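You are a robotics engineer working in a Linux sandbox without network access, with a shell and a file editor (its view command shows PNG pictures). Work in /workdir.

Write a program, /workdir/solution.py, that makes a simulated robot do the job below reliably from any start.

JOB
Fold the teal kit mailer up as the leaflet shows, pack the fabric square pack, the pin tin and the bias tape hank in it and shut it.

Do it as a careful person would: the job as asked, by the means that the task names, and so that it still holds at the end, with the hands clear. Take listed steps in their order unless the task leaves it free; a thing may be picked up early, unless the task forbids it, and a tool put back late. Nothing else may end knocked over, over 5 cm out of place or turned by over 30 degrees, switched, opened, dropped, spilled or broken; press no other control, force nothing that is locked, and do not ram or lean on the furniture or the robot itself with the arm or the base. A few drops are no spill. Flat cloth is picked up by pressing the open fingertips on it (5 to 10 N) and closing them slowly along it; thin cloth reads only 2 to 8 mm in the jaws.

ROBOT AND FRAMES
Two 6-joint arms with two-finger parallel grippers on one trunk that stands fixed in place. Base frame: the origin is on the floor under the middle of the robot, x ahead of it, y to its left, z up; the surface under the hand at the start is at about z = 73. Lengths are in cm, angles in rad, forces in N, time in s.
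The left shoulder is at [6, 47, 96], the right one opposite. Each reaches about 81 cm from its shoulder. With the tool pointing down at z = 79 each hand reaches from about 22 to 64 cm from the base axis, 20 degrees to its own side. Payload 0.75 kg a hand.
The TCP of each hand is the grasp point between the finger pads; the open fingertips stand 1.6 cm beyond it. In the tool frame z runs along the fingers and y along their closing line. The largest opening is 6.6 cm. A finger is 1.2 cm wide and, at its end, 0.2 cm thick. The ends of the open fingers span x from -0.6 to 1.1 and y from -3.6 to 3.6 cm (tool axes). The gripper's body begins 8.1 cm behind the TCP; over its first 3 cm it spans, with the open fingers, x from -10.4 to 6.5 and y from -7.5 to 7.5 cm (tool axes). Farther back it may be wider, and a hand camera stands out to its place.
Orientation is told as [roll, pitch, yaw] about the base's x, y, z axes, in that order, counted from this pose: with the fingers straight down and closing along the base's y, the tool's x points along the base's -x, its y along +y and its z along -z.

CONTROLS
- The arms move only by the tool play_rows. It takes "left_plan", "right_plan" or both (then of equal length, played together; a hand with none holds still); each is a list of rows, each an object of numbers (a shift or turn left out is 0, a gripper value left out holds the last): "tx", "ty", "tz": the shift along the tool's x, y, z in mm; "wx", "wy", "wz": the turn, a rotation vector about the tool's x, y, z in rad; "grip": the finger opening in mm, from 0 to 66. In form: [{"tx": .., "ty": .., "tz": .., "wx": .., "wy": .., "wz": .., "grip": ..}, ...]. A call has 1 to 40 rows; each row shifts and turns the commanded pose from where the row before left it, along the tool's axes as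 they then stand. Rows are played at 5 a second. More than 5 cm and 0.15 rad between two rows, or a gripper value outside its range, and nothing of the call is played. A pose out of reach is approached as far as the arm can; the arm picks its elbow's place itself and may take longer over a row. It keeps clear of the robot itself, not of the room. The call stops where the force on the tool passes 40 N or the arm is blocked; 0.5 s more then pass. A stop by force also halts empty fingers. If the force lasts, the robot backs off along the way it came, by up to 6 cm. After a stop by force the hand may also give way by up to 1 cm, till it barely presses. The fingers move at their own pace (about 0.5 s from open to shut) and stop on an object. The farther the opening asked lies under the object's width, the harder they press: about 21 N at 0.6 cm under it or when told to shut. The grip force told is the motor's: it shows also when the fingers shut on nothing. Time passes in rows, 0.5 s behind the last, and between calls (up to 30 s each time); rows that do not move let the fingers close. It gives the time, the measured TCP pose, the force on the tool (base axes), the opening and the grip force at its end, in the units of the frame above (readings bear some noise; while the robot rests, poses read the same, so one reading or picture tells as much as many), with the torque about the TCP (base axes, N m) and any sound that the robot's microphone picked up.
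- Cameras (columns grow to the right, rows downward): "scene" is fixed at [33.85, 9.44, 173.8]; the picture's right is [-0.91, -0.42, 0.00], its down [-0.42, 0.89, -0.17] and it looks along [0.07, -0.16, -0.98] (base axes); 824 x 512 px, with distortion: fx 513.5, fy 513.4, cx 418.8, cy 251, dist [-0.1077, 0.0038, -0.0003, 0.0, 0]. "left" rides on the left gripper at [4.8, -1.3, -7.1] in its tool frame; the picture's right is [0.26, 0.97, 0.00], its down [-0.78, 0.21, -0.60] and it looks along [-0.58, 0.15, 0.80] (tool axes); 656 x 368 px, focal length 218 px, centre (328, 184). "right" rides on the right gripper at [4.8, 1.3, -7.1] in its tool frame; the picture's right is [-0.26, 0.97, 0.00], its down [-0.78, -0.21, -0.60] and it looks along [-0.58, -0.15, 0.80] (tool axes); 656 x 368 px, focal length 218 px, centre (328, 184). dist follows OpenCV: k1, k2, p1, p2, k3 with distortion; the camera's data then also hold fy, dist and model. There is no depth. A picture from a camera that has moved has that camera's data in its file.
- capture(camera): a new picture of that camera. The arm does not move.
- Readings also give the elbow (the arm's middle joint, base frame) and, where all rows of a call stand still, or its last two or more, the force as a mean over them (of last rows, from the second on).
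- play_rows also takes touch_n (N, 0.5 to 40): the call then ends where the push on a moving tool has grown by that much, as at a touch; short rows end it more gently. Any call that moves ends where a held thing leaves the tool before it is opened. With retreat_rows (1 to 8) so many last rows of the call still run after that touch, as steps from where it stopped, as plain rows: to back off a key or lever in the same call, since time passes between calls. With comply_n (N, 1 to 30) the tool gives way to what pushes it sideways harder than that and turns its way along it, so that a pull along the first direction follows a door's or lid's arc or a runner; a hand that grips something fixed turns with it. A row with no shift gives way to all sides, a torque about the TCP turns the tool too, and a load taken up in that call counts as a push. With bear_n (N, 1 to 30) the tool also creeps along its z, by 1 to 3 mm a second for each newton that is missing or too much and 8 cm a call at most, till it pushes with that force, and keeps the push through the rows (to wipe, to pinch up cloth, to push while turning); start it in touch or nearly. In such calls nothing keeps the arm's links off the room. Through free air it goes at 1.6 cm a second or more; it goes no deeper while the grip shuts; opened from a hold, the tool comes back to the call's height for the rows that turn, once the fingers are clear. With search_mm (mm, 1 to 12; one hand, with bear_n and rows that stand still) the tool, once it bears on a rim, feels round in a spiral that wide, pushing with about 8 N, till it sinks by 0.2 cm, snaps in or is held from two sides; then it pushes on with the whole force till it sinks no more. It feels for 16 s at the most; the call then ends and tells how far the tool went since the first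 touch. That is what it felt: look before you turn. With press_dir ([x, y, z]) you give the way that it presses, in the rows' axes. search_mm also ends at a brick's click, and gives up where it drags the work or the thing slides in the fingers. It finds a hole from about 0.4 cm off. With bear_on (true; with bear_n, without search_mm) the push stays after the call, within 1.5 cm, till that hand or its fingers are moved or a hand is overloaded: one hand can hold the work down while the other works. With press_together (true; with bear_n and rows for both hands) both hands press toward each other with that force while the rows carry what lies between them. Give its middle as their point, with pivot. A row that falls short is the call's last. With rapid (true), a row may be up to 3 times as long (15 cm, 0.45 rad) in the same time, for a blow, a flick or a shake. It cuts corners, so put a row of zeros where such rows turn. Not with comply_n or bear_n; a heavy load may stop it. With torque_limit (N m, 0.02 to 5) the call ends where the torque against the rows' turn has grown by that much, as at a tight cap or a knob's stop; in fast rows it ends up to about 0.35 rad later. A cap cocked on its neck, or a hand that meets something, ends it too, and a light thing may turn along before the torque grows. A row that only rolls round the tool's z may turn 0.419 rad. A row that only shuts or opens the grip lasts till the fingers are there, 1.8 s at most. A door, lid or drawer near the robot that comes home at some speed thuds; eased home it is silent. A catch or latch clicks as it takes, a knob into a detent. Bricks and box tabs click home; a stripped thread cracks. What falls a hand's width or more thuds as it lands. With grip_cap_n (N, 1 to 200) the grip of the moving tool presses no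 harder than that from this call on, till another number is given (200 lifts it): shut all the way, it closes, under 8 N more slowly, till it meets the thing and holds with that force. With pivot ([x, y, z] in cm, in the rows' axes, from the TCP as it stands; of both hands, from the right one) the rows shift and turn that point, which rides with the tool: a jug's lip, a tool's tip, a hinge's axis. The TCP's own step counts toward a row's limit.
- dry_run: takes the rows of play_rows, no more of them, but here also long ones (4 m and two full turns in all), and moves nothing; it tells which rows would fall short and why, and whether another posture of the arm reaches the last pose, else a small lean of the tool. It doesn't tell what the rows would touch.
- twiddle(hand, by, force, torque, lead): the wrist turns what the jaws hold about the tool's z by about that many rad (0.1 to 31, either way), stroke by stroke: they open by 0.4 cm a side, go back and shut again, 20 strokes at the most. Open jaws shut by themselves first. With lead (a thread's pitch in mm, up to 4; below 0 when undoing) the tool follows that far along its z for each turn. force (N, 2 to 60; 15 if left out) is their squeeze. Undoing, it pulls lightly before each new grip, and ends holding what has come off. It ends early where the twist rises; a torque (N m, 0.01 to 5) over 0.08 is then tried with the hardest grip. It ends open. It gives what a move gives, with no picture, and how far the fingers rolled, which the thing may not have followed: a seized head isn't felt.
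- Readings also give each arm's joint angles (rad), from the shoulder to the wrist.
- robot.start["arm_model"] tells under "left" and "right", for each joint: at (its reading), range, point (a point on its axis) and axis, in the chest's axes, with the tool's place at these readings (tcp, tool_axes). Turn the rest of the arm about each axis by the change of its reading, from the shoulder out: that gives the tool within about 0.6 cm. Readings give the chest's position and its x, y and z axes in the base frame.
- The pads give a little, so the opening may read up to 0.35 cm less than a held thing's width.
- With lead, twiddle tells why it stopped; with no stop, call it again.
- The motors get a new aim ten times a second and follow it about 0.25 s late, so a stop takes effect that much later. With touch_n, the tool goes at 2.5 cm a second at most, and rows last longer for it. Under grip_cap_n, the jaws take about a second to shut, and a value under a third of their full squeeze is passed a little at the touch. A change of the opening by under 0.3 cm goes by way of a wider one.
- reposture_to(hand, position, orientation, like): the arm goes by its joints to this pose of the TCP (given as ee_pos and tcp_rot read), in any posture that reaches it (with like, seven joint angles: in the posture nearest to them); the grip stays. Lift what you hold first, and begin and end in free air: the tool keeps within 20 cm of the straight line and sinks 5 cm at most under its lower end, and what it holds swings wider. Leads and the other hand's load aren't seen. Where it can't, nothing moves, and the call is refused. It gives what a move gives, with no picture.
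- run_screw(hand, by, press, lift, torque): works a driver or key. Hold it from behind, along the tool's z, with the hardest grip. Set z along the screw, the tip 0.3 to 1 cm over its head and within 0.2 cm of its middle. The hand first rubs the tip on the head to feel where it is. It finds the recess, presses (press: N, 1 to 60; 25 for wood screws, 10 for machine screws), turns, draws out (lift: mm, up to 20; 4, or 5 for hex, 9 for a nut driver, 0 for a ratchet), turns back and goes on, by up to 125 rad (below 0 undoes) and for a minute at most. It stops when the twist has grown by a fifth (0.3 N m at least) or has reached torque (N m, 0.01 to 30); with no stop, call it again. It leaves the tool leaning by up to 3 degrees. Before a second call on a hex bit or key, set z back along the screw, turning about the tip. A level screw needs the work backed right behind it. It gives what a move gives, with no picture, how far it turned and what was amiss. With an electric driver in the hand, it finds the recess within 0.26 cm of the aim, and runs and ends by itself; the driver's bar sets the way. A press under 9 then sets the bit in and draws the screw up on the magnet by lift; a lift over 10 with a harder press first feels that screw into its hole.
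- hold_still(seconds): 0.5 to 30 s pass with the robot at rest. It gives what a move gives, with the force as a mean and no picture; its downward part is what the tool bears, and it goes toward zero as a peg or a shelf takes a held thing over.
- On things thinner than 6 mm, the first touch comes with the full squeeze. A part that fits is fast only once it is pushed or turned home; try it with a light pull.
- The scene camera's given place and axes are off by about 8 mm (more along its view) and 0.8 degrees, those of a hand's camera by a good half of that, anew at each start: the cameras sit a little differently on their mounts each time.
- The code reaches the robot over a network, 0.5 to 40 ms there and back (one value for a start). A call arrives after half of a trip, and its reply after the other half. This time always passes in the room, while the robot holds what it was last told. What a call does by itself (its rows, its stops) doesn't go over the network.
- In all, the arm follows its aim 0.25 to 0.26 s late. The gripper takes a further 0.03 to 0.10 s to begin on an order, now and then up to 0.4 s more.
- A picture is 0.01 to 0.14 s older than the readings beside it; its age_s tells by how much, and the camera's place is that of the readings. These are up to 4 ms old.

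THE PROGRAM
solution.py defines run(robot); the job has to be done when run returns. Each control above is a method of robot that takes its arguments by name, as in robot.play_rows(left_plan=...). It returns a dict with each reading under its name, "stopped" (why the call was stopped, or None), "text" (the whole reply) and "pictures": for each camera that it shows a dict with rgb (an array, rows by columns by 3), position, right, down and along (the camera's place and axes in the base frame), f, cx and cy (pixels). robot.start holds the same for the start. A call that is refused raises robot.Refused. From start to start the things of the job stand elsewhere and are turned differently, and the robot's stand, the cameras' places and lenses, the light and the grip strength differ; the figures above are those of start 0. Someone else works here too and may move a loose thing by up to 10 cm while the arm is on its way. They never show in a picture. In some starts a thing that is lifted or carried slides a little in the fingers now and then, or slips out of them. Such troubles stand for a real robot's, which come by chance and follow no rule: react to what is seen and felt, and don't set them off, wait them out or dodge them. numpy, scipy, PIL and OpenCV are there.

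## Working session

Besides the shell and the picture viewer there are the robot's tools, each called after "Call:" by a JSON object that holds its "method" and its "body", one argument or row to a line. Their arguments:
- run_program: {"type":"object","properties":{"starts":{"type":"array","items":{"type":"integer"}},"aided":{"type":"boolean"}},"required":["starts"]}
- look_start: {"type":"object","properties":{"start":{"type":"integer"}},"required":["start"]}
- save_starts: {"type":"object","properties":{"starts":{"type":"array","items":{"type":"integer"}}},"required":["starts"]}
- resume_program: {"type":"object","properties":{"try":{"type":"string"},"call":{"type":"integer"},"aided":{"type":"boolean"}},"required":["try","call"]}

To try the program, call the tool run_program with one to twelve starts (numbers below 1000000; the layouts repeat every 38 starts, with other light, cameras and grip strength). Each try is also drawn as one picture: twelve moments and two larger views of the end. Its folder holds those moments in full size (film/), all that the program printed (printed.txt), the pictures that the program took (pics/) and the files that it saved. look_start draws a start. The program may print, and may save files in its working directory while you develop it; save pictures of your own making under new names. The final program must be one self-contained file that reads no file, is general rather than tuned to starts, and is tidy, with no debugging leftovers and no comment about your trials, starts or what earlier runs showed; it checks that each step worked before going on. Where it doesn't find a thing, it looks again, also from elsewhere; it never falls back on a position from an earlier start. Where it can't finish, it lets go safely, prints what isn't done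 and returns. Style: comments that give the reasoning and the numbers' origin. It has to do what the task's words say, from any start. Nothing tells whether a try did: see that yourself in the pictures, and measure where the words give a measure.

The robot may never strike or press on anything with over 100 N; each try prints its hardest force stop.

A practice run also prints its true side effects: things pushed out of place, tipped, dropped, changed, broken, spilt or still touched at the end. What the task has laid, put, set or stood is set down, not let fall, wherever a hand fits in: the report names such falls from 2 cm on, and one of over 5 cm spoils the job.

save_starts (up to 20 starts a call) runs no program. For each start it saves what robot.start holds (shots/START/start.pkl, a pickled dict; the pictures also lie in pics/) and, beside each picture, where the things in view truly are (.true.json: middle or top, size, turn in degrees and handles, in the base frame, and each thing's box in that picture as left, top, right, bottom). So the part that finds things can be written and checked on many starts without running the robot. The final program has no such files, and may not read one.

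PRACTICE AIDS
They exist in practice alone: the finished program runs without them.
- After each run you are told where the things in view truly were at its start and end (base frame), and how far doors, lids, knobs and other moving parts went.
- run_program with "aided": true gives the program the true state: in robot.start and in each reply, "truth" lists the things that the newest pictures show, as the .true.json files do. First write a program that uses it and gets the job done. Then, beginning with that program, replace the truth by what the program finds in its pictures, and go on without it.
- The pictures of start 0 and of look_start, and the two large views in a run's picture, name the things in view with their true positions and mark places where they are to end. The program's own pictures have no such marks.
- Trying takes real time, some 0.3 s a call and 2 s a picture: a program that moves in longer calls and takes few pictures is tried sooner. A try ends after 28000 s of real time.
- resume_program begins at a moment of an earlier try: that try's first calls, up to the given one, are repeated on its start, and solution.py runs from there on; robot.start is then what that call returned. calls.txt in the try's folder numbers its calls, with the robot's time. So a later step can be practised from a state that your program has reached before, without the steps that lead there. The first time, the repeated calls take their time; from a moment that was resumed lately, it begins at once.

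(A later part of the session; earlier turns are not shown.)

```bash
cd /workdir; cat src/c_vision.py src/d_arms.py
```

```text
# ---------------------------------------------------------------- seeing

class View:
    """One picture with its camera's data, white-balanced on the table."""

    def __init__(self, name, reply):
        self.name, self.data = name, reply['pictures'][name]
        self.eye = np.array(self.data['position'], float)
        axes = np.stack([self.data[k] for k in ('right', 'down', 'along')], 1)
        self.axes = Rotation.from_matrix(axes).as_matrix()
        self.joints = read_joints(name, reply) if name in SIDES else None
        rgb = self.data['rgb'].astype(np.float32)
        # The table is the largest thing that is bright in all three colours. It is cream, not grey.
        dimmest = rgb.min(2)
        table = (dimmest >= np.percentile(dimmest, 80)) & (dimmest <= np.percentile(dimmest, 95))
        self.rgb = rgb / np.maximum(np.median(rgb[table], 0), 60) * np.float32([1, .97, .88])
        red, green = cv2.GaussianBlur(self.rgb, (0, 0), .6).transpose(2, 0, 1)[:2]
        self.teal = (green - red) / (green + red + .15)  # about 0.3 on the card, under 0.05 elsewhere
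        self.red = red

    def pixels(self, pose, points):
        """Pixel coordinates and depth of points, seen from the pose (axes, eye)."""
        local = (points - pose[1]) @ pose[0]
        depth = local[..., 2]
        x, y = (local[..., k] / np.maximum(depth, .5) for k in (0, 1))
        data = self.data
        if 'dist' in data:
            k1, k2, p1, p2, k3 = data['dist']
            r2 = np.minimum(x * x + y * y, 1.5)
            radial = 1 + k1 * r2 + k2 * r2 ** 2 + k3 * r2 ** 3
            x, y = (x * radial + 2 * p1 * x * y + p2 * (r2 + 2 * x * x),
                    y * radial + 2 * p2 * x * y + p1 * (r2 + 2 * y * y))
        return np.stack([data['cx'] + data['f'] * x, data['cy'] + data.get('fy', data['f']) * y], -1) - .5, depth

    def sample(self, image, pixels, outside=0.):
        return map_coordinates(image, [pixels[..., 1], pixels[..., 0]], order=1, cval=outside)

    def votes(self):
        """1 on card, -1 on anything else that is bright, 0 on the dark robot, which may hide either."""
        return np.where(self.teal > .15, 1, np.where(self.red > .45, -1, 0)).astype(np.float32)

    def find_edges(self, pixels, normals, reach):
        """Along each normal, the offset (px) of the sharpest step from teal to something lighter."""
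        steps = np.arange(-np.ceil(reach.max()) - 2, np.ceil(reach.max()) + 2.1, .5)
        lines = pixels[:, None] + steps[None, :, None] * normals[:, None]
        teal, red = self.sample(self.teal, lines, np.nan), self.sample(self.red, lines, np.nan)
        lighter = (red[:, 8:] > red[:, :-8] + .05) & (red[:, 8:] > .36)  # the fingers are darker than 0.36
        drop = np.where(lighter & (teal[:, :-8] > .15), teal[:, :-8] - teal[:, 8:], 0)
        drop *= np.clip(1.2 - .5 * (steps[4:-4] / reach[:, None]) ** 2, 0, 1) * (np.abs(steps[4:-4]) <= reach[:, None])
        best, rows = drop.argmax(1), np.arange(len(pixels))
        # Blur mixes colours linearly, so the edge lies where green minus red is at half height.
        window = self.sample(self.rgb[..., 1] - self.rgb[..., 0], lines[rows[:, None], best[:, None] + np.arange(9)])
        share = np.clip((window - window[:, -1:]) / np.maximum(window[:, :1] - window[:, -1:], 1e-3), 0, 1)
        return steps[best] + .5 * (share.sum(1) - .5), drop[rows, best] > .13


class Tracker:
    """Kalman filter over all that the pictures of the mailer tell.

    The motors' readings are off by a constant angle in each joint, which puts the fingertips
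    up to 1 cm from where they are read, and the cameras sit askew. The blank's outline is known,
    so each picture of it corrects these errors along with its own pose and crease angles.
    Lengths are in cm and angles in degrees.
    """
    JOINTS = {'right': slice(0, 6), 'left': slice(6, 12)}
    MOUNT = {'right': slice(12, 18), 'left': slice(18, 24), 'scene': slice(24, 30)}
    JITTER = slice(30, 36)  # what one picture's camera pose has beyond the model
    POSE = slice(36, 42)    # x, y, z, roll, pitch, yaw of the mailer
    CREASES = 42            # then one angle for each panel

    def __init__(self):
        hand_mount, scene_mount = [.3] * 3 + [.3] * 3, [.8] * 3 + [1.2] * 3
        spread = [1.6] * 12 + hand_mount * 2 + scene_mount + [0] * 6 + [0, 0, .01, .02, .02, 0] + [.1] * len(PANELS)
        self.cov = np.diag(np.square(spread)) + 1e-8 * np.eye(len(spread))
        self.state = np.zeros(len(spread))
        self.state[self.POSE] = 33, -15, TABLE_Z, 0, 0, 0
        self.samples = edge_samples()

    def offsets(self, side):
        return np.radians(self.state[self.JOINTS[side]])

    def frame(self, state=None):
        pose = (self.state if state is None else state)[self.POSE]
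        return pose[:3].copy(), turn(Z, pose[5]) @ turn(Y, pose[4]) @ turn(X, pose[3])

    def pose(self):
        return self.state[self.POSE][[0, 1, 5]]

    def angle(self, name):
        return self.state[self.CREASES + INDEX[name]]

    def angles(self):
        return self.state[self.CREASES:].copy()

    def doubt(self, name):
        return np.sqrt(self.cov.diagonal()[self.CREASES + INDEX[name]])

    def placed(self, state=None):
        state = self.state if state is None else state
        return place_panels(*self.frame(state), state[self.CREASES:])

    def reset(self, i, value, spread):
        self.state[i] = value
        self.cov[i, :] = self.cov[:, i] = 0
        self.cov[i, i] = spread ** 2

    def expect(self, name, angle, spread):
        self.reset(self.CREASES + INDEX[name], angle, spread)

    def loosen(self, shift, yaw):
        """The mailer may have slid."""
        for i, spread in zip((0, 1, 5), (shift, shift, yaw)):
            self.cov[self.POSE.start + i, self.POSE.start + i] += spread ** 2

    def camera(self, view, state=None):
        """The camera's true axes and place, and the axes of the joints that carry it."""
        state = self.state if state is None else state
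        axes, eye, joints = view.axes, view.eye, None
        if view.name in SIDES:
            tcp, tool = forward(view.name, view.joints)[:2]
            true_tcp, true_tool, *joints = forward(view.name, view.joints + np.radians(state[self.JOINTS[view.name]]))
            axes, eye = true_tool @ tool.T @ axes, true_tcp + true_tool @ tool.T @ (eye - tcp)
        error = state[self.MOUNT[view.name]] + state[self.JITTER]
        return axes @ spin(np.radians(error[:3])), eye + axes @ error[3:], joints

    def visible_edges(self, view, state):
        """The samples at which the picture should show teal ending: panel, flat point, flat way outward."""
        axes, eye, _ = self.camera(view, state)
        placed = self.placed(state)
        owner, flat, normal, cut = self.samples
        rotation, shift = placed[0][owner], placed[1][owner]
        sight = flat - np.einsum('nji,nj->ni', rotation, eye - shift)
        distance = np.linalg.norm(sight, axis=1)
        sight /= distance[:, None]
        along = np.cross(Z, normal)
        across = np.cross(along, sight)
        across /= np.linalg.norm(across, axis=1)[:, None] + 1e-9
        across *= np.where((across * normal).sum(1) < 0, -1, 1)[:, None]
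        # Only the card's faces are teal, its cut edges are brown. A crease is rounded.
        flat = flat + CARD / 2 * np.where(cut[:, None], -np.sign(sight[:, 2:]) * Z, across)
        points = np.einsum('nij,nj->ni', rotation, flat) + shift
        outward = np.einsum('nij,nj->ni', rotation, across)
        hits = cast_rays(placed, eye, points, .15)
        hits[owner, np.arange(len(owner))] = np.inf
        hidden = hits.min(0) < 1 - .5 / distance
        pixel = distance / view.data['f']
        clear = np.isinf(cast_rays(placed, eye, points + outward * (.2 + 2 * pixel)[:, None], .1).min(0))
        brown = cut & (-(sight * normal).sum(1) * CARD > 2.2 * pixel)
        broad = ~cut | (np.abs(sight[:, 2]) > .12)
        pixels, depth = view.pixels((axes, eye), points)
        inside = (depth > 3) & (pixels > 4).all(1) & (pixels < np.array(view.teal.shape[::-1]) - 5).all(1)
        keep = inside & ~hidden & (clear | brown) & broad & (np.abs((sight * along).sum(1)) < .95)
        return owner[keep], flat[keep], across[keep], along[keep]

    def predict(self, view, state, owner, flat, across, along):
        """Pixels and picture normals of edge samples, and how the state moves them along those normals."""
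        axes, eye, joints = self.camera(view, state)
        rotations, shifts = self.placed(state)
        points, across, along = (np.einsum('nij,nj->ni', rotations[owner], k) for k in (flat, across, along))
        points = points + shifts[owner]
        pixels = view.pixels((axes, eye), points)[0]
        slope = np.stack([view.pixels((axes, eye), points + .01 * k)[0] - pixels for k in (X, Y, Z)], 2) / .01
        normals = np.einsum('nij,nj->ni', slope, along)[:, ::-1] * [1, -1]
        normals /= np.linalg.norm(normals, axis=1)[:, None]
        normals *= np.sign(np.einsum('ni,nij,nj->n', normals, slope, across))[:, None]
        pull = np.einsum('ni,nij->nj', normals, slope)
        moment = np.cross(points, pull)

        def swing(pivots, directions):
            return np.radians(moment @ directions.T - pull @ np.cross(directions, pivots).T)

        jacobian = np.zeros((len(points), len(state)))
        jacobian[:, self.MOUNT[view.name]] = jacobian[:, self.JITTER] = -np.hstack([swing(eye, axes.T), pull @ axes])
        if joints:
            jacobian[:, self.JOINTS[view.name]] = -swing(*joints)
        jacobian[:, self.POSE] = np.hstack([pull, swing(shifts[0], rotations[0].T)])
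        pivots = np.einsum('nij,nj->ni', rotations, [p.hinge for p in PANELS]) + shifts
        directions = np.einsum('nij,nj->ni', rotations, [p.axis for p in PANELS])
        jacobian[:, self.CREASES:] = swing(pivots, directions) * CARRIED_BY[owner]
        return pixels, normals, jacobian

    def update(self, view):
        """Fit the state to the picture's edges. Returns how many fit, and their share of those found."""
        for i, spread in zip(range(self.JITTER.start, self.JITTER.stop), [.12] * 3 + [.04] * 3):
            self.reset(i, 0, spread)
        state, cov, information = self.state.copy(), self.cov, np.linalg.inv(self.cov)
        fitting = found = np.zeros(0, bool)
        for widest in (40, 25, 15, 9, 5, 3, 3):
            edges = self.visible_edges(view, state)
            if len(edges[0]) < 20:
                return 0, 0.
            pixels, normals, jacobian = self.predict(view, state, *edges)
            reach = np.minimum(3 + 2.5 * np.sqrt((jacobian @ self.cov * jacobian).sum(1)), widest)
            offset, found = view.find_edges(pixels, normals, reach)
            target = pixels + offset[:, None] * normals
            for _ in range(3):
                pixels, normals, jacobian = self.predict(view, state, *edges)
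                miss = ((target - pixels) * normals).sum(1)
                # Neighbouring samples share their errors, so each counts as a third of a measurement.
                noise = np.hypot(reach / 5, .03 * np.linalg.norm(jacobian[:, self.POSE][:, :3], axis=1))
                weight = found / (1 + (miss / noise) ** 2) / (3 * noise ** 2)
                cov = np.linalg.inv(information + jacobian.T @ (weight[:, None] * jacobian))
                state = state + cov @ (jacobian.T @ (weight * miss) + information @ (self.state - state))
            fitting = found & (np.abs(miss) < 1.5 * noise)
        share = fitting.sum() / max(found.sum(), 1)
        if fitting.sum() >= 20 and share > .6:
            self.state, self.cov = state, cov
            self.state[self.JITTER] = 0
        return fitting.sum(), share

    def touch(self, side, joints, at, height):
        """A tool point is known to rest at this height over the table."""
        tcp, tool, points, axes = forward(side, joints + self.offsets(side))
        point, jacobian = tcp + tool @ at, np.zeros(len(self.state))
        jacobian[self.JOINTS[side]] = np.radians(np.cross(axes, point - points)[:, 2])
        miss, variance = TABLE_Z + height - point[2], jacobian @ self.cov @ jacobian + .06 ** 2
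        if abs(miss) < .5:  # farther off, it is not there that the finger has stopped
            gain = self.cov @ jacobian / variance
            self.state, self.cov = self.state + gain * miss, self.cov - np.outer(gain, gain) * variance

    def outlines(self, state):
        return [panel.corners @ rotation.T + shift for panel, rotation, shift in zip(PANELS, *self.placed(state))]

    def search_pose(self, view, yaws):
        """Find the mailer anywhere on the table by its silhouette in a picture from above."""
        cell, low, size = .5, vec(-10, -85), (260, 260)
        axes, eye, _ = self.camera(view)
        grid = np.dstack([low + cell * np.indices(size).transpose(1, 2, 0), np.full(size, TABLE_Z)])
        votes = view.sample(view.votes(), view.pixels((axes, eye), grid)[0])
        best = (-np.inf,)
        for yaw in yaws:
            state = self.state.copy()
            state[self.POSE.start + 5] = yaw
            shadows = [(eye + (c - eye) * (eye[2] - TABLE_Z) / (eye[2] - c[:, 2:]))[:, :2] for c in self.outlines(state)]
            corner, far = np.vstack(shadows).min(0), np.vstack(shadows).max(0)
            shape = np.zeros(((far - corner) / cell + 2).astype(int), np.float32)
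            for shadow in shadows:
                cv2.fillConvexPoly(shape, ((shadow - corner)[:, ::-1] / cell * 16).astype(np.int32), 1, shift=4)
            scores = cv2.matchTemplate(votes, shape, cv2.TM_CCORR)
            place = low + cell * np.array(np.unravel_index(scores.argmax(), scores.shape))
            best = max(best, (scores.max(), scores.max() / shape.sum(), *(self.pose()[:2] + place - corner), yaw))
        for i, value, spread in zip((0, 1, 5), best[2:], (2., 2., 4.)):
            self.reset(self.POSE.start + i, value, spread)
        return best[1]

    def agreement(self, view, state=None):
        """Pixels of card less pixels of table within the silhouette that the state gives."""
        state = self.state if state is None else state
        pose = self.camera(view, state)[:2]
        shape = np.zeros(view.teal.shape, np.uint8)
        for corners in self.outlines(state):
            pixels, depth = view.pixels(pose, corners)
            if depth.min() > 1:
                cv2.fillConvexPoly(shape, (pixels * 16).astype(np.int32), 1, shift=4)
        return view.votes()[shape > 0]


# ---------------------------------------------------------------- moving

TIP = vec(.4, 0, 1.48)  # the middle between the fingertips' ends, as the hand cameras and touches show it
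OPEN, SHUT = 6.6, 0.

# The soft joints, fitted to readings of free moves: how far each sags (rad) under a unit of the
# arm's own weight, its friction's dead band (rad), and how far it gives (rad per N cm).
SAG = vec(0, 8.4, 5.7, 28.6, 15.9, 25.7) / 1000
DEAD_BAND, DEAD_BAND_PER_SAG = vec(4.5, 0, 8.1, 3, 3.2, 7) / 1000, vec(0, .66, .15, 0, 0, 0)
GIVE = vec(5.5, 4.6, 4.6, 18, 15, 40) / 1e5


class Unfinished(Exception):
    """A step has failed for good."""


@dataclass
class Way:
    """A waypoint in the mailer's frame for the tool point `at`. Axes and grip (cm) left out stay as they are."""
    point: tuple
    axes: np.ndarray = None
    grip: float = None
    at: tuple = tuple(TIP)
    push: tuple = (0, 0, 0)                    # the force (N) that the point is to exert there
    folds: dict = field(default_factory=dict)  # crease angles that will have changed by then
    touching: tuple = ()                       # panels that may lie against the working finger
    slack: float = 30.                         # by how many degrees the planner may readily turn the hand
    loose: bool = False                        # whether it may also shift the point

    def __post_init__(self):
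        self.point, self.at, self.push = vec(*self.point), vec(*self.at), vec(*self.push)

    def but(self, **changes):
        return replace(self, **changes)


class Arm:
    """Turns true tool poses into rows, making up for reading errors, sag and friction."""

    def __init__(self, side, reading, tracker):
        self.side, self.tracker = side, tracker
        self.read = self.goal = read_joints(side, reading)  # where the joints are, and are meant to be
        self.lag, self.push, self.grip = np.zeros(6), np.zeros(3), OPEN
        self.aim = self.goal - self.sag(self.goal)          # what the controller is believed to be told

    def pose(self, joints=None):
        """True TCP and tool axes at these readings (by default the ones meant)."""
        return forward(self.side, (self.goal if joints is None else joints) + self.tracker.offsets(self.side))[:2]

    def sag(self, joints):
        _, tool, points, axes = forward(self.side, joints)
        levers = (np.outer([1.81, 1.81, 0, 0, 0, 0], points[2] - points[1])
                  + np.outer([1.28, 1.28, 1.28, 0, 0, 0], points[3] - points[2]) + tool @ vec(-1.5, 0, 10))
        return SAG * (axes * np.cross(levers, -Z)).sum(1) / 30

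    def expand(self, ways, frame, step):
        """Even steps through the waypoints: TCP, axes, grip and push, in the base frame."""
        origin, basis = frame
        (tcp, axes), push, grip, steps = self.pose(), self.push, self.grip, []
        for way in ways:
            start, end = tcp + axes @ way.at, origin + basis @ way.point
            twist = np.zeros(3) if way.axes is None else rotvec_of(axes.T @ basis @ way.axes)
            grip = grip if way.grip is None else way.grip
            count = int(np.ceil(max(.5, np.linalg.norm(end - start) / step - .05, np.linalg.norm(twist) / .115,
                                    np.linalg.norm(basis @ way.push - push) / 4)))
            for share in np.arange(1, count + 1) / count:
                now = axes @ spin(share * twist)
                steps.append((start + share * (end - start) - now @ way.at, now, grip,
                              push + share * (basis @ way.push - push)))
            tcp, axes, _, push = steps[-1]
        return steps

    def row(self, tcp, axes, grip, push):
        offsets = self.tracker.offsets(self.side)
        goal = inverse(self.side, tcp, axes, self.goal + offsets) - offsets
        sag = self.sag(goal)
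        band = DEAD_BAND + DEAD_BAND_PER_SAG * np.abs(sag)
        # A joint trails by its dead band. At a reversal the command crosses that band six times as fast as
        # the joint is to move, so it neither dwells there nor jumps back and forth.
        _, _, points, joint_axes = forward(self.side, goal)
        levers = GIVE[:, None] * np.cross(joint_axes, tcp + axes @ TIP - points)
        lag = np.clip(self.lag - 6 * (goal - self.goal + levers @ (push - self.push)), -band, band)
        give = levers @ push
        aim = goal - sag - lag + give
        (old, old_axes), (new, new_axes) = forward(self.side, self.aim)[:2], forward(self.side, aim)[:2]
        shift, twist = old_axes.T @ (new - old) * 10, rotvec_of(old_axes.T @ new_axes)
        excess = max(np.linalg.norm(shift) / 49, np.linalg.norm(twist) / .148)
        if excess > 1:  # over the limits of a row: the next one makes up for the rest
            shift, twist = shift / excess, twist / excess
            aim = inverse(self.side, old + old_axes @ shift / 10, old_axes @ spin(twist), aim)
        self.goal, self.aim, self.lag, self.push, self.grip = goal, aim, lag, push, grip
        return dict(zip(('tx', 'ty', 'tz', 'wx', 'wy', 'wz', 'grip'), map(float, (*shift, *twist, grip * 10))))

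    def relax(self):
        """Mean to be just where the arm is, pushing nowhere, with every joint in the middle of its dead band."""
        self.goal, self.lag, self.push = self.read, np.zeros(6), np.zeros(3)

    def error(self, at=TIP):
        """Where the tool point is, less where it is meant to be."""
        (tcp, axes), (goal, goal_axes) = self.pose(self.read), self.pose()
        return tcp + axes @ at - goal - goal_axes @ at
```

```bash
cd /workdir; cat src/e_plan.py src/f_rig.py src/w_tmp.py src/x_dev.py exp/common.py exp/e26.py build.py
```

```text
# ---------------------------------------------------------------- keeping clear

def hand_spheres(side, grip):
    """The hand as spheres in its tool frame: x, y, z, radius, the room that each is to keep, and its finger.
    The sizes are those of the gripper's outline in the pictures."""
    spheres = []
    for sign in (1, -1):
        for depth in (.5, 1.5, 2.6, 4, 5.6, 7.5):
            radius, half_width = .1 + .2 * min(depth, 6.5), .5 + .34 * min(depth, 6.5)
            spheres += [(TIP[0] + k * (half_width - radius), sign * (grip / 2 + radius), TIP[2] - depth,
                         radius, .3, sign) for k in (-1, 0, 1)]
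    spheres += [(x, y, -8.9, 1.8, 1.2, 0) for x in (-1.2, 1.6) for y in (-6, -3, 0, 3, 6)]  # the fingers' rail
    spheres += [(4.7, -1.3 * SIDES[side], -8.2, 2, 1, 0),                                     # the camera
                (-8.5, 0, -11.8, 3.3, 1, 0), (-4.5, 0, -12.3, 1.9, 1, 0)]                    # the empty mount
    spheres += [(0, 0, z, 3.4, 1, 0) for z in (-13, -17, -21)]                               # the wrist
    return np.array(spheres)


def arm_spheres(side, tcp, axes, grip):
    """The hand's and the forearm's spheres in the base frame, and the joint angles."""
    joints = inverse(side, tcp, axes)
    elbow, wrist = forward(side, joints)[2][2:4]
    hand = hand_spheres(side, grip)
    hand[:, :3] = tcp + hand[:, :3] @ axes.T
    return np.vstack([hand, [(*(wrist + k * (elbow - wrist)), 3.5, 1, 0) for k in (.2, .4, .6)]]), joints


class Block:
    """An upright box that the hands and the mailer keep clear of."""

    def __init__(self, middle, half, yaw=0.):
        self.middle, self.half, self.axes = vec(*middle), vec(*half), turn(Z, yaw)

    def distance(self, points):
        beyond = np.abs((points - self.middle) @ self.axes) - self.half
        return np.linalg.norm(np.maximum(beyond, 0), axis=-1) + np.minimum(beyond.max(-1), 0)


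PLATE = Block((0, 0, 81), (18, 60, 2))  # the board that carries the arms
RIM_NORMALS = np.array([np.resize(p.normals, (10, 3)) for p in PANELS])
RIM_OFFSETS = np.array([np.resize((p.corners * p.normals).sum(1), 10) for p in PANELS])


def panel_distances(placed, points):
    """From each panel to each point."""
    flat = (points - placed[1][:, None]) @ placed[0]
    beyond = (RIM_NORMALS @ flat.transpose(0, 2, 1) - RIM_OFFSETS[..., None]).max(1)
    return np.hypot(np.maximum(beyond, 0), flat[..., 2] - CARD / 2) - CARD / 2


class Planner:
    """Turns the hand at each waypoint, and shifts the loose ones, till it is clear of everything and in reach."""

    def __init__(self, side, frame, angles, blocks, other=None):
        self.side, self.frame, self.angles, self.blocks, self.other = side, frame, angles, blocks, other

    def misfit(self, way, placed, change):
        """By how much each sphere (cm) and each joint (0.1 rad) lacks room."""
        origin, basis = self.frame
        axes = basis @ spin(change[:3]) @ way.axes
        tcp = origin + basis @ (way.point + 10 * change[3:]) - axes @ way.at
        spheres, joints = arm_spheres(self.side, tcp, axes, way.grip)
        centres, (radius, room, finger) = spheres[:, :3], spheres[:, 3:].T
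        distances = np.min([panel_distances(state, centres) for state in placed], 0)
        working = (finger != 0) & (finger * way.at[1] >= 0)
        distances[np.ix_([INDEX[name] for name in way.touching], working)] = np.inf
        nearest = np.min([distances.min(0), centres[:, 2] - TABLE_Z, *(b.distance(centres) for b in self.blocks)], 0)
        if self.other is not None:
            apart = cdist(centres, self.other[:, :3]) - self.other[:, 3] - 1
            nearest = np.minimum(nearest, apart.min(1))
        lack = (radius + room - nearest) * (way.loose or np.linalg.norm(centres - tcp - axes @ way.at, axis=1) > 1)
        stretch = np.linalg.norm(tcp - HAND * axes[:, 2] - shoulder(self.side)) - LONGEST_SPAN
        limits = 10 * (JOINT_RESERVE - np.minimum(joints - JOINT_LOW, JOINT_HIGH - joints))
        return np.maximum(np.r_[lack, limits, stretch], 0)

    def refine(self, ways, sweep=(), rounds=12):
        """Damped Gauss-Newton over all waypoints. Returns the new ones and the lack that remains.
        sweep lists more states of the creases that all of them must be clear of."""
        swept = [place_panels(*self.frame, with_folds(self.angles, folds)) for folds in sweep]
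        placed = [[place_panels(*self.frame, with_folds(self.angles, way.folds))] + swept for way in ways]
        count = len(ways)
        # Two penalties keep the change small and even: on itself and on its steps from one waypoint to the next.
        firmness = np.ravel([[30 / way.slack] * 3 + [1 if way.loose else 1e3] * 3 for way in ways])
        steps = np.kron(np.diff(np.eye(count), axis=0), np.diag([3.] * 3 + [1.] * 3))
        prior = np.diag(firmness ** 2) + steps.T @ steps

        def misfits(changes):
            return np.array([self.misfit(*k) for k in zip(ways, placed, changes.reshape(-1, 6))])

        changes, damping = np.zeros(6 * count), 3.
        lack = misfits(changes)
        for _ in range(rounds):
            normal, gradient = prior.copy(), prior @ changes
            for i in np.flatnonzero(lack.any(1)):
                part = slice(6 * i, 6 * i + (6 if ways[i].loose else 3))
                slopes = np.array([self.misfit(ways[i], placed[i], changes[6 * i:6 * i + 6] + nudge) - lack[i]
                                   for nudge in .003 * np.eye(6)[:part.stop - part.start]]) / .003
                normal[part, part] += slopes @ slopes.T
                gradient[part] += slopes @ lack[i]
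            for _ in range(4):
                tried = changes - np.linalg.solve(normal + damping * np.eye(len(normal)), gradient)
                tried_lack = misfits(tried)
                gain = (lack ** 2).sum() + changes @ prior @ changes - (tried_lack ** 2).sum() - tried @ prior @ tried
                damping *= .5 if gain > 0 else 5
                if gain > 0:
                    changes, lack = tried, tried_lack
                    break
            if gain < .003:
                break
        return [way.but(point=way.point + 10 * change[3:], axes=spin(change[:3]) @ way.axes)
                for way, change in zip(ways, changes.reshape(-1, 6))], lack


def with_folds(angles, folds):
    angles = angles.copy()
    for name, angle in folds.items():
        angles[INDEX[name]] = angle
    return angles


class Rig:
    """Both arms and the cameras. Waypoints are in the mailer's frame as last seen."""

    def __init__(self, robot):
        self.robot, self.reply, self.tracker = robot, robot.start, Tracker()
        self.arms = {side: Arm(side, robot.start, self.tracker) for side in SIDES}
        self.blocks, self.lack = [PLATE], None

    chunk = 40

    def take(self, reply):
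        self.reply = reply
        for side, arm in self.arms.items():
            arm.read = read_joints(side, reply)
        return reply

    def play(self, paths, step=3., free=False, frame=None, **options):
        """Move the hands along their waypoints together. Returns whether they got through.
        free says that they end in free air, where any miss is an error of the believed aim."""
        frame = frame or self.tracker.frame()
        steps = {side: self.arms[side].expand(ways, frame, step) for side, ways in paths.items()}
        count = max(map(len, steps.values()))
        for first in range(0, count, 40):
            plans = {side + '_plan': [self.arms[side].row(*todo[min(k, len(todo) - 1)])
                                      for k in range(first, min(count, first + 40))] for side, todo in steps.items()}
            reply = self.take(self.robot.play_rows(**plans, **options))
            short = [side for side in paths if reply['stopped'] or f'{side} hand out of reach' in reply['text']]
            for arm in (self.arms[side] for side in short):  # the controller starts anew from where it is
                arm.goal = arm.aim = arm.read
                arm.push = np.zeros(3)
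            if short:
                return False
        if free:
            for arm in (self.arms[side] for side in paths):
                far = np.linalg.norm(arm.error()) > .6
                arm.aim = arm.aim + (1 if far else .6) * (arm.read - arm.goal)
        return True

    def move(self, side, *ways, **options):
        return self.play({side: ways}, **options)

    def swing(self, side, way, frame=None):
        """Waypoints straight to way that turn the wrist's joints evenly, clear of their limits and of a flip."""
        arm, (origin, basis) = self.arms[side], frame or self.tracker.frame()
        tcp, axes = arm.pose()
        start, goal_axes = basis.T @ (tcp + axes @ way.at - origin), basis @ way.axes
        first = inverse(side, tcp, axes)
        last = inverse(side, origin + basis @ way.point - goal_axes @ way.at, goal_axes)
        count = int(np.ceil(max(.1, np.abs(last - first)[3:].max()) / .45))
        return [Way(start + share * (way.point - start), basis.T @ forward(side, first + share * (last - first))[1],
                    way.grip, way.at) for share in np.arange(1, count + 1) / count]

    def travel(self, side, way, *after, frame=None):
        return self.move(side, *self.swing(side, way, frame), *after, frame=frame, free=True)

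    def spheres(self, side, ways=None):
        """The room that an arm takes up now, or all along these waypoints."""
        if ways is None:
            return arm_spheres(side, *self.arms[side].pose(), self.arms[side].grip)[0]
        origin, basis = self.tracker.frame()
        return np.vstack([arm_spheres(side, origin + basis @ (way.point - way.axes @ way.at), basis @ way.axes,
                                      way.grip)[0] for way in ways])

    def plan(self, side, ways, other=None, sweep=()):
        """These waypoints, made clear of the room, the mailer and the spheres of the other arm."""
        planner = Planner(side, self.tracker.frame(), self.tracker.angles(), self.blocks, other)
        ways, self.lack = planner.refine(ways, sweep)
        return ways

    def reach(self, side, way, *after, make_room=True):
        """Go to a waypoint through free air: up and back, over the walls, and down along the fingers."""
        if make_room and not self.arms[OTHER[side]].push.any():
            self.park(OTHER[side])
        arm, (start, axes) = self.arms[side], self.where(side, way.at, meant=True)
        first = inverse(side, *arm.pose())
        origin, basis = self.tracker.frame()
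        last = inverse(side, origin + basis @ (way.point - way.axes @ way.at), basis @ way.axes)
        length = np.linalg.norm(way.point - start) + 6 * np.abs(last - first)[3:].max()
        corners = [start, start + min(length / 4, 6) * unit(Z - axes[:, 2]),
                   way.point + min(length / 4, 6) * unit(Z - way.axes[:, 2]), way.point]
        ways = []
        for share in np.linspace(0, 1, 4 + int(length / 3))[1:]:
            # Turning the wrist's joints evenly keeps them clear of their limits and of a flip.
            turned = np.clip((share - .12) / .76, 0, 1)
            ways.append(Way([np.interp(share, (0, .2, .8, 1), k) for k in zip(*corners)],
                            basis.T @ forward(side, first + turned * (last - first))[1],
                            arm.grip if share < .3 else way.grip, way.at, loose=True))
        ends = [ways[0].but(point=start, axes=axes, loose=False, slack=.1), way.but(slack=.1)]
        ways = self.plan(side, [ends[0], *ways[:-1], ends[1]], self.spheres(OTHER[side]))
        return self.move(side, *ways[1:], *after, free=True)

    def park(self, side):
        """Out of the other arm's way and of the scene camera's view of the mailer."""
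        (origin, basis), place = self.tracker.frame(), vec(30, 40 * SIDES[side], 96)
        if np.linalg.norm(self.arms[side].pose()[0] - place) > 4:
            self.reach(side, Way(basis.T @ (place - origin), basis.T @ attitude(), OPEN), make_room=False)

    def where(self, side, at=TIP, meant=False):
        """A tool point and the tool's axes in the mailer's frame."""
        arm, (origin, basis) = self.arms[side], self.tracker.frame()
        tcp, axes = arm.pose(arm.goal if meant else arm.read)
        return basis.T @ (tcp + axes @ at - origin), basis.T @ axes

    def width(self, side):
        return self.reply[side + '_grip_width']

    def view(self, camera):
        return View(camera, {**self.reply, **self.robot.capture(camera=camera)})

    def look(self, camera):
        return self.tracker.update(self.view(camera))



BASE = (np.zeros(3), np.eye(3))
def calibrate(rig):
    T = rig.tracker
    v = View('scene', rig.robot.start); T.search_pose(v, np.arange(-45, 46, 3)); T.update(v)
    for h in ('right', 'left'): T.update(View(h, rig.robot.start))
    park = {h: Way((30, 40 * s if s < 0 else 30, 96), attitude(), OPEN) for h, s in SIDES.items()}
    rig.play({h: [w] for h, w in park.items()}, frame=BASE, free=True); rig.look('scene')
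    c = T.frame()[0]
    for h, s in (('right', -1), ('left', 1)):
        for p, a in (((2, 12, 11), (0, 0, 35)), ((6, 10, 7), (70, 0, 10)), ((4, 14, 6), (-80, -10, 35)), ((3, 14, 6), (0, 15, 0))):
            R = attitude(a[0] * s, a[1], a[2] * s); q = c + vec(*p) * [1, s, 1]
            while joint_margin(h, q - R @ TIP, R) < .1 and np.linalg.norm((q - shoulder(h))[:2]) > 45: q = q + unit((shoulder(h) - q) * [1, 1, 0])
            rig.travel(h, Way(q, R), frame=BASE); rig.look(h)
        rig.travel(h, park[h], frame=BASE)
# ================= development only
import pickle, base64, zlib
np.set_printoptions(precision=2, suppress=True, linewidth=200)
def abbr(n): return ''.join(w[0] for w in n.split()).upper()
class Counter:
    def __init__(s, robot): s.r = robot; s.n = 0; s.start = robot.start; s.Refused = robot.Refused; s.log = []
    def __getattr__(s, k):
        def f(**kw):
            s.n += 1; r = getattr(s.r, k)(**kw); return r
        return f
class Dev(Rig):
    verbose = strict = True
    def __init__(s, robot):
        super().__init__(Counter(robot)); s.last_tr = {}; s.views = []; s.saved = {}
        if CHECKPOINT:
            s.robot.n, s.tracker.state, s.tracker.cov, arms, extra = pickle.loads(zlib.decompress(base64.b64decode(CHECKPOINT)))
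            for h in SIDES: s.arms[h].__dict__.update(arms[h])
            s.__dict__.update(extra)
    def take(s, r):
        return super().take(r)
    def mark(s, name=''):
        if name: print('==', name, 'call', s.robot.n)
        extra = {k: v for k, v in s.__dict__.items() if k not in ('robot', 'reply', 'tracker', 'arms', 'last_tr', 'views', 'saved', 'verbose', 'lack', 'blocks')}
        s.saved[s.robot.n] = base64.b64encode(zlib.compress(pickle.dumps((s.robot.n, s.tracker.state, s.tracker.cov, {h: {k: v for k, v in a.__dict__.items() if k != 'tracker'} for h, a in s.arms.items()}, extra)))).decode()
    def dump(s):
        pickle.dump(s.saved, open('marks.pkl', 'wb')); pickle.dump(s.views, open('views.pkl', 'wb'))
    def tr(s, r, full=False):
        o = ''
        for t in r.get('truth') or []:
            n = t['name'].replace('teal kit mailer', '').strip()
            if 'now' in t:
                n = abbr(n.replace('lid wing', 'wing').replace('outer wall', 'outer').replace('inner wall', 'inner').replace('wall top', 'top').replace(' wall', ''))
                if abs(t['now'] - s.last_tr.get(n, 0)) > 1.5 or (full and abs(t['now']) > 1.5): o += f"{n}={t['now']:.0f} "; s.last_tr[n] = t['now']
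            elif n == '':
                b = vec(*t['centre'], (t['yaw'] + 270) % 360 - 180, t['tilt'])
                if full or np.abs((b - s.last_tr.get('box', 0)) * [1, 1, 1, .15, .15]).max() > .16: o += f"|{b[0]:.1f} {b[1]:.1f} {b[2] - 73.1:.1f} y{b[3]:.0f} t{b[4]:.0f}| "; s.last_tr['box'] = b
        return o
    def play(s, paths, *a, **kw):
        ok = super().play(paths, *a, **kw); r = s.reply; B = s.tracker.frame()[1]
        notes = [l[:150] for l in r['text'].split('\n') if not any(k in l for k in ('ee_pos', 'tcp_rot', 'ft_force', 'moment', 'grip_w', 'finger_f', 'joint angles', 'joints allow', 'elbow:', 'chest', 'mean force', 'stops so far')) and not l.startswith('t: ')]
        if s.verbose or notes or not ok:
            for h, w in paths.items():
                at = w[-1].at; f = lambda v, n=1: ','.join(f'{k:.{n}f}' for k in v)
                print(s.robot.n, h[0], f(s.where(h, at)[0]), 'e', f(B.T @ s.arms[h].error(at)), 'F', f(B.T @ vec(*r[h + '_ft_force']), 0), f"g{r[h + '_grip_width']:.2f}", *(['H', f(B.T @ vec(*r[OTHER[h] + '_ft_force']), 0)] if s.arms[OTHER[h]].push.any() else []), *notes, s.tr(r)); notes = []
        s.mark()
        if not ok and s.strict: raise Unfinished('short')
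        return ok
    def plan(s, *a, **k):
        w = super().plan(*a, **k); report(s, w); return w
    def view(s, cam):
        s.reply = {**s.reply, **s.robot.capture(camera=cam)}; v = View(cam, s.reply); s.views.append((s.robot.n, cam, {k: x for k, x in v.data.items() if k != 'rgb'}, {k: x for k, x in s.reply.items() if k != 'pictures'}, s.tracker.state.copy(), s.tracker.cov.astype(np.float32))); return v
    def est(s): return ' '.join(f"{abbr(p.name)}={s.tracker.angle(p.name):.0f}" + (f"~{s.tracker.doubt(p.name):.0f}" if s.tracker.doubt(p.name) > 3 else '') for p in PANELS[1:] if abs(s.tracker.angle(p.name)) > 1.5)
    def look(s, cam, *a, **kw):
        r = super().look(cam, *a, **kw)
        if s.verbose: print(s.robot.n, 'look', cam[0], r[0], f'{r[1]:.2f}', s.tracker.pose().round(1), s.est(), '/', s.tr(s.reply, True))
        s.mark(); return r
    def cheat(s):
        """hinge angles from the truth"""
        for p in PANELS[1:]:
            a = truth_angle(s, p.name)
            if a is not None and abs(a - s.tracker.angle(p.name)) > 2: s.tracker.expect(p.name, a, 2)
def run(robot):
    rig = Dev(robot)
    try: experiment(rig)
    except Unfinished as e: print('UNFINISHED', e)
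    finally: rig.dump()
def truth_angle(rig, name):
    for t in rig.reply.get('truth') or []:
        if 'now' in t and t['name'].replace('teal kit mailer', '').strip().replace('lid wing', 'wing').replace('outer wall', 'outer').replace('inner wall', 'inner').replace('wall top', 'top').replace(' wall', '') == name: return t['now']

PARTS = ['f+'] * 18 + ['f-'] * 18 + ['rail'] * 10 + ['cam', 'mount', 'stalk'] + ['wrist'] * 3 + ['arm'] * 3 + ['j%d' % k for k in range(1, 7)] + ['span']
def report(rig, ways):
    L = rig.lack
    if L.max() > .6 and len(ways) > 1:
        o = {}
        for i, j in zip(*np.nonzero(L > .6)): o[PARTS[j]] = max(o.get(PARTS[j], (0,)), (L[i, j], i))
        print('   lack', *[f'{k}:{x:.1f}@{i}/{len(L)}' for k, (x, i) in o.items()])
def see(rig, shift=.4, yaw=2):
    rig.cheat(); rig.tracker.loosen(shift, yaw); rig.look('scene')
def park(rig, side): rig.park(side)
def lifts(rig, name, *a, goal=26, **k):
    for n in range(3):
        if rig.tracker.angle(name) > goal: break
        lift(rig, 'right', name, *a, **k); see(rig); rig.cheat()
def steps(rig, side, ways, n):
    for k in range(0, len(ways), n): rig.move(side, *ways[k:k + n], step=1.2)
def say(rig, name):
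    v = rig.verbose; rig.verbose = True; see(rig); rig.cheat(); rig.verbose = v; rig.mark(name)
def experiment(rig):
    R, L = 'right', 'left'; rig.cheat(); rig.verbose = False
    lifts(rig, 'right inner', 0, attitude(), 5.97)
    hold_down(rig, -2, 6, 4.); swing_lid(rig, 78, 5)
    park(rig, R); carry(rig, L, vec(36.5, -15, 0), 14); let_go(rig, L); say(rig, 'dragged')
    hold_down(rig, 0, 15.3, WIDE); swing_lid(rig, 146, 20); say(rig, 'back')
    bend(rig, R, *front_wall_ways(rig), 20); let_go(rig, L); park(rig, L); say(rig, 'front')
    hold_wall(rig, R); say(rig, 'held')
    for wall in ('back', 'front'): bend(rig, L, *ear_ways(rig, L, wall), 8); say(rig, wall)
    let_go(rig, R, 4, 6); hold_wall(rig, L)
    for wall in ('back', 'front'): bend(rig, R, *ear_ways(rig, R, wall), 8)
    say(rig, 'ears'); rig.verbose = True; rig.chunk = 4
    roll = Roll(rig, R); out, back = roll.raise_ways(); rig.plan(R, out, rig.spheres(L)); bend(rig, R, out, back, 8); say(rig, 'raised')
    ways = roll.roll_ways(); rig.plan(R, ways, rig.spheres(L)); rig.reach(R, drawn_back(ways[0], 3)); steps(rig, R, ways, 1)
    rig.look(R); rig.move(R, *[ways[-1].but(grip=SHUT)] * 4); rig.look(R)
"""build.py exp [run call]: solution.py = library + dev hooks + experiment"""
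import sys,glob,pickle
src=''.join(open(f).read() for f in sorted(glob.glob('/workdir/src/[a-w]_*.py')))
cp=''
if len(sys.argv)>2:
    cp=pickle.load(open(glob.glob(f'/workdir/runs/{sys.argv[2]}*')[0]+'/marks.pkl','rb'))[int(sys.argv[3])]
src+=f'CHECKPOINT = {cp!r}\n'+open('/workdir/src/x_dev.py').read()+open('/workdir/exp/common.py').read()+open(f'/workdir/exp/{sys.argv[1]}.py').read()
compile(src,'s','exec'); open('/workdir/solution.py','w').write(src)
```

View /workdir/runs/060_start12/pics/222_right.png

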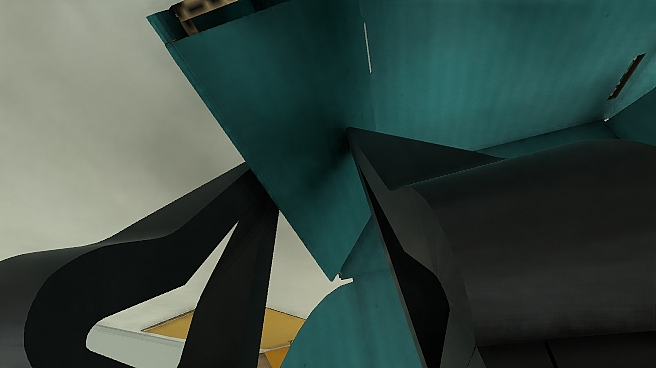

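```bash
cd /workdir; ls runs/060_start12 runs/060_start12/film; tail -32 runs/060_start12/printed.txt; ls an; cat exp/e25.py
```

```text
runs/060_start12:
calls.txt
film
film.png
marks.pkl
pics
printed.txt
solution.py
views.pkl

runs/060_start12/film:
00_164s.png
01_185s.png
02_199s.png
03_229s.png
04_258s.png
05_262s.png
06_282s.png
07_317s.png
08_369s.png
09_411s.png
10_461s.png
11_505s.png
133 look s 219 0.83 [ 36.1 -14.6  -5.3] F=83 B=82 LI=31 RI=33 RW=9 / |36.3 -14.9 0.1 y-6 t0| F=83 B=80 RW=10 RI=32 
== front call 133
136 look s 269 0.98 [ 36.3 -14.7  -5.4] F=89 B=79 LI=31 RI=33 RW=9 / |36.6 -15.0 0.1 y-6 t0| F=90 B=78 RW=10 RI=32 
== held call 136
141 look s 212 0.96 [ 36.4 -14.8  -5.6] F=90 B=74 LBE=80 LI=31 RI=33 RW=9 / |36.5 -15.1 0.1 y-6 t0| F=89 LI=30 LBE=80 B=73 
== back call 141
146 look s 203 0.98 [ 36.4 -15.   -5.7] F=90 B=74 LFE=75 LBE=80 LI=31 RI=32 RW=9 / |36.5 -15.1 0.1 y-6 t0| F=90 LFE=75 LI=30 LBE=80 B=73 
== front call 146
159 look s 262 0.93 [ 36.3 -14.9  -5.4] F=88 B=72 LFE=75 LBE=80 LI=31 RBE=78 RI=32 RW=9 / |36.5 -15.1 0.1 y-6 t0| F=90 RFE=78 RI=32 RBE=78 LBE=80 B=71 RW=10 
== ears call 159
160 r -1.3,-23.6,3.8 e -0.1,-0.0,0.1 F -4,-1,5 g3.41 H 1,-1,14 
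161 r -0.6,-19.1,2.8 e 0.1,0.0,-0.0 F 5,-1,-2 g0.21 H 0,-2,12 RI=36 
162 r -0.7,-17.7,6.2 e -0.0,-0.1,-0.2 F -2,-1,-9 g0.21 H 1,-1,13 RI=31 RO=24 
163 r -0.6,-12.8,10.2 e 0.1,-0.3,-0.1 F -7,-9,4 g0.21 H 1,-2,12 RI=19 RO=64 RFE=87 
164 r -0.6,-9.6,10.9 e 0.1,-0.2,0.1 F -6,-7,4 g0.21 H 1,-1,12 RI=12 RT=-3 RO=85 RFE=89 RBE=88 
166 r -0.5,-17.3,13.4 e 0.2,-0.1,0.1 F -1,-0,-6 g2.99 H 1,-1,14 RI=23 RT=-1 RFE=86 RO=47 RBE=78 
167 look s 273 0.96 [ 36.3 -14.8  -5.3] F=85 B=72 LFE=75 LBE=80 LI=31 RFE=86 RBE=78 RO=46 RI=22 RW=9 / |36.5 -15.1 0.1 y-6 t0| F=90 RI=23 LBE=80 RW=10 RFE=86 B=71 RO=47 RBE=78 
== raised call 167
168 r -1.2,-20.2,10.2 e -0.2,0.2,0.0 F 2,-1,3 g6.21 H 1,-0,13 
169 r -0.7,-17.9,8.3 e 0.0,0.0,-0.1 F -4,-0,5 g6.21 H 0,-0,12 
170 r -0.7,-16.3,8.9 e -0.0,-0.0,-0.1 F 6,-1,-8 g6.21 H 1,-1,14 
171 r -0.5,-11.1,10.6 e 0.2,-0.0,-0.1 F -3,-2,-7 g6.19 H 1,-1,12 RI=33 RT=2 RO=69 RFE=88 RBE=81 
172 r -0.4,-7.2,9.9 e 0.3,-0.2,0.0 F -5,-4,4 g6.22 H 2,0,12 RT=5 RI=47 RO=86 RBE=88 
173 r -0.4,-5.7,8.2 e 0.3,-0.1,0.2 F -4,-3,4 g6.22 H 2,-1,12 RT=11 RI=69 RO=90 RFE=90 
174 r -0.6,-5.4,6.3 e 0.1,0.2,0.1 F -2,-1,-4 g5.14 H 1,-1,13 RT=13 RI=93 
175 r -0.3,-6.0,4.7 e 0.4,0.3,0.1 F -3,-3,4 g3.52 H 1,0,12 RI=122 RT=10 RBE=90 
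176 r -0.2,-6.5,4.4 e 0.5,0.6,0.8 F -10,-9,19 g3.00 H 1,-1,12 RI=119 RT=19 
177 r -0.3,-6.8,4.2 e 0.4,0.8,1.0 F -9,-9,23 g2.90 H 1,-1,12 |36.6 -14.9 0.0 y-5 t0| RI=115 RT=27 
178 r -0.3,-7.1,4.2 e 0.4,1.1,1.1 F 2,10,7 g2.91 H 1,-0,13 
179 look r 19 0.83 [ 36.3 -14.8  -5.3] F=90 B=72 LFE=75 LBE=80 LI=31 RFE=86 RBE=78 RO=46 RI=22 RW=9 / |36.6 -14.9 0.0 y-5 t0| RI=114 RT=28 RO=90 F=90 RFE=90 RBE=89 B=72 RW=10 LBE=80 
180 r -0.3,-7.2,4.2 e 0.4,1.0,1.0 F 1,9,7 g2.91 H 0,0,14 
181 look r 20 0.87 [ 36.5 -14.7  -5.2] F=90 B=72 LFE=75 LBE=80 LI=31 RFE=86 RBE=79 RO=46 RI=22 RW=9 / |36.6 -15.0 0.0 y-5 t0| RI=114 RT=28 RO=90 F=90 RFE=90 RBE=89 B=72 RW=10 LBE=80 
cal.pkl
cal.py
carve.py
fr.py
fr2.py
fr3.py
half.json
kin.py
lay.py
lib.py
occ.npy
q.py
stiff.py
stiff2.py
t1.py
tips.py
tips2.py
top.py
tw.py
twin.py
vis.py
def steps(rig, side, ways, n):
    for k in range(0, len(ways), n): rig.move(side, *ways[k:k + n], step=1.2)
def experiment(rig):
    R, L = 'right', 'left'; rig.cheat()
    hold_wall(rig, L); see(rig); rig.chunk = 4
    roll = Roll(rig, R); out, back = roll.raise_ways(); rig.plan(R, out, rig.spheres(L)); bend(rig, R, out, back, 8); see(rig)
    ways = roll.roll_ways(); rig.plan(R, ways, rig.spheres(L)); rig.reach(R, drawn_back(ways[0], 3)); steps(rig, R, ways, 1)
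```

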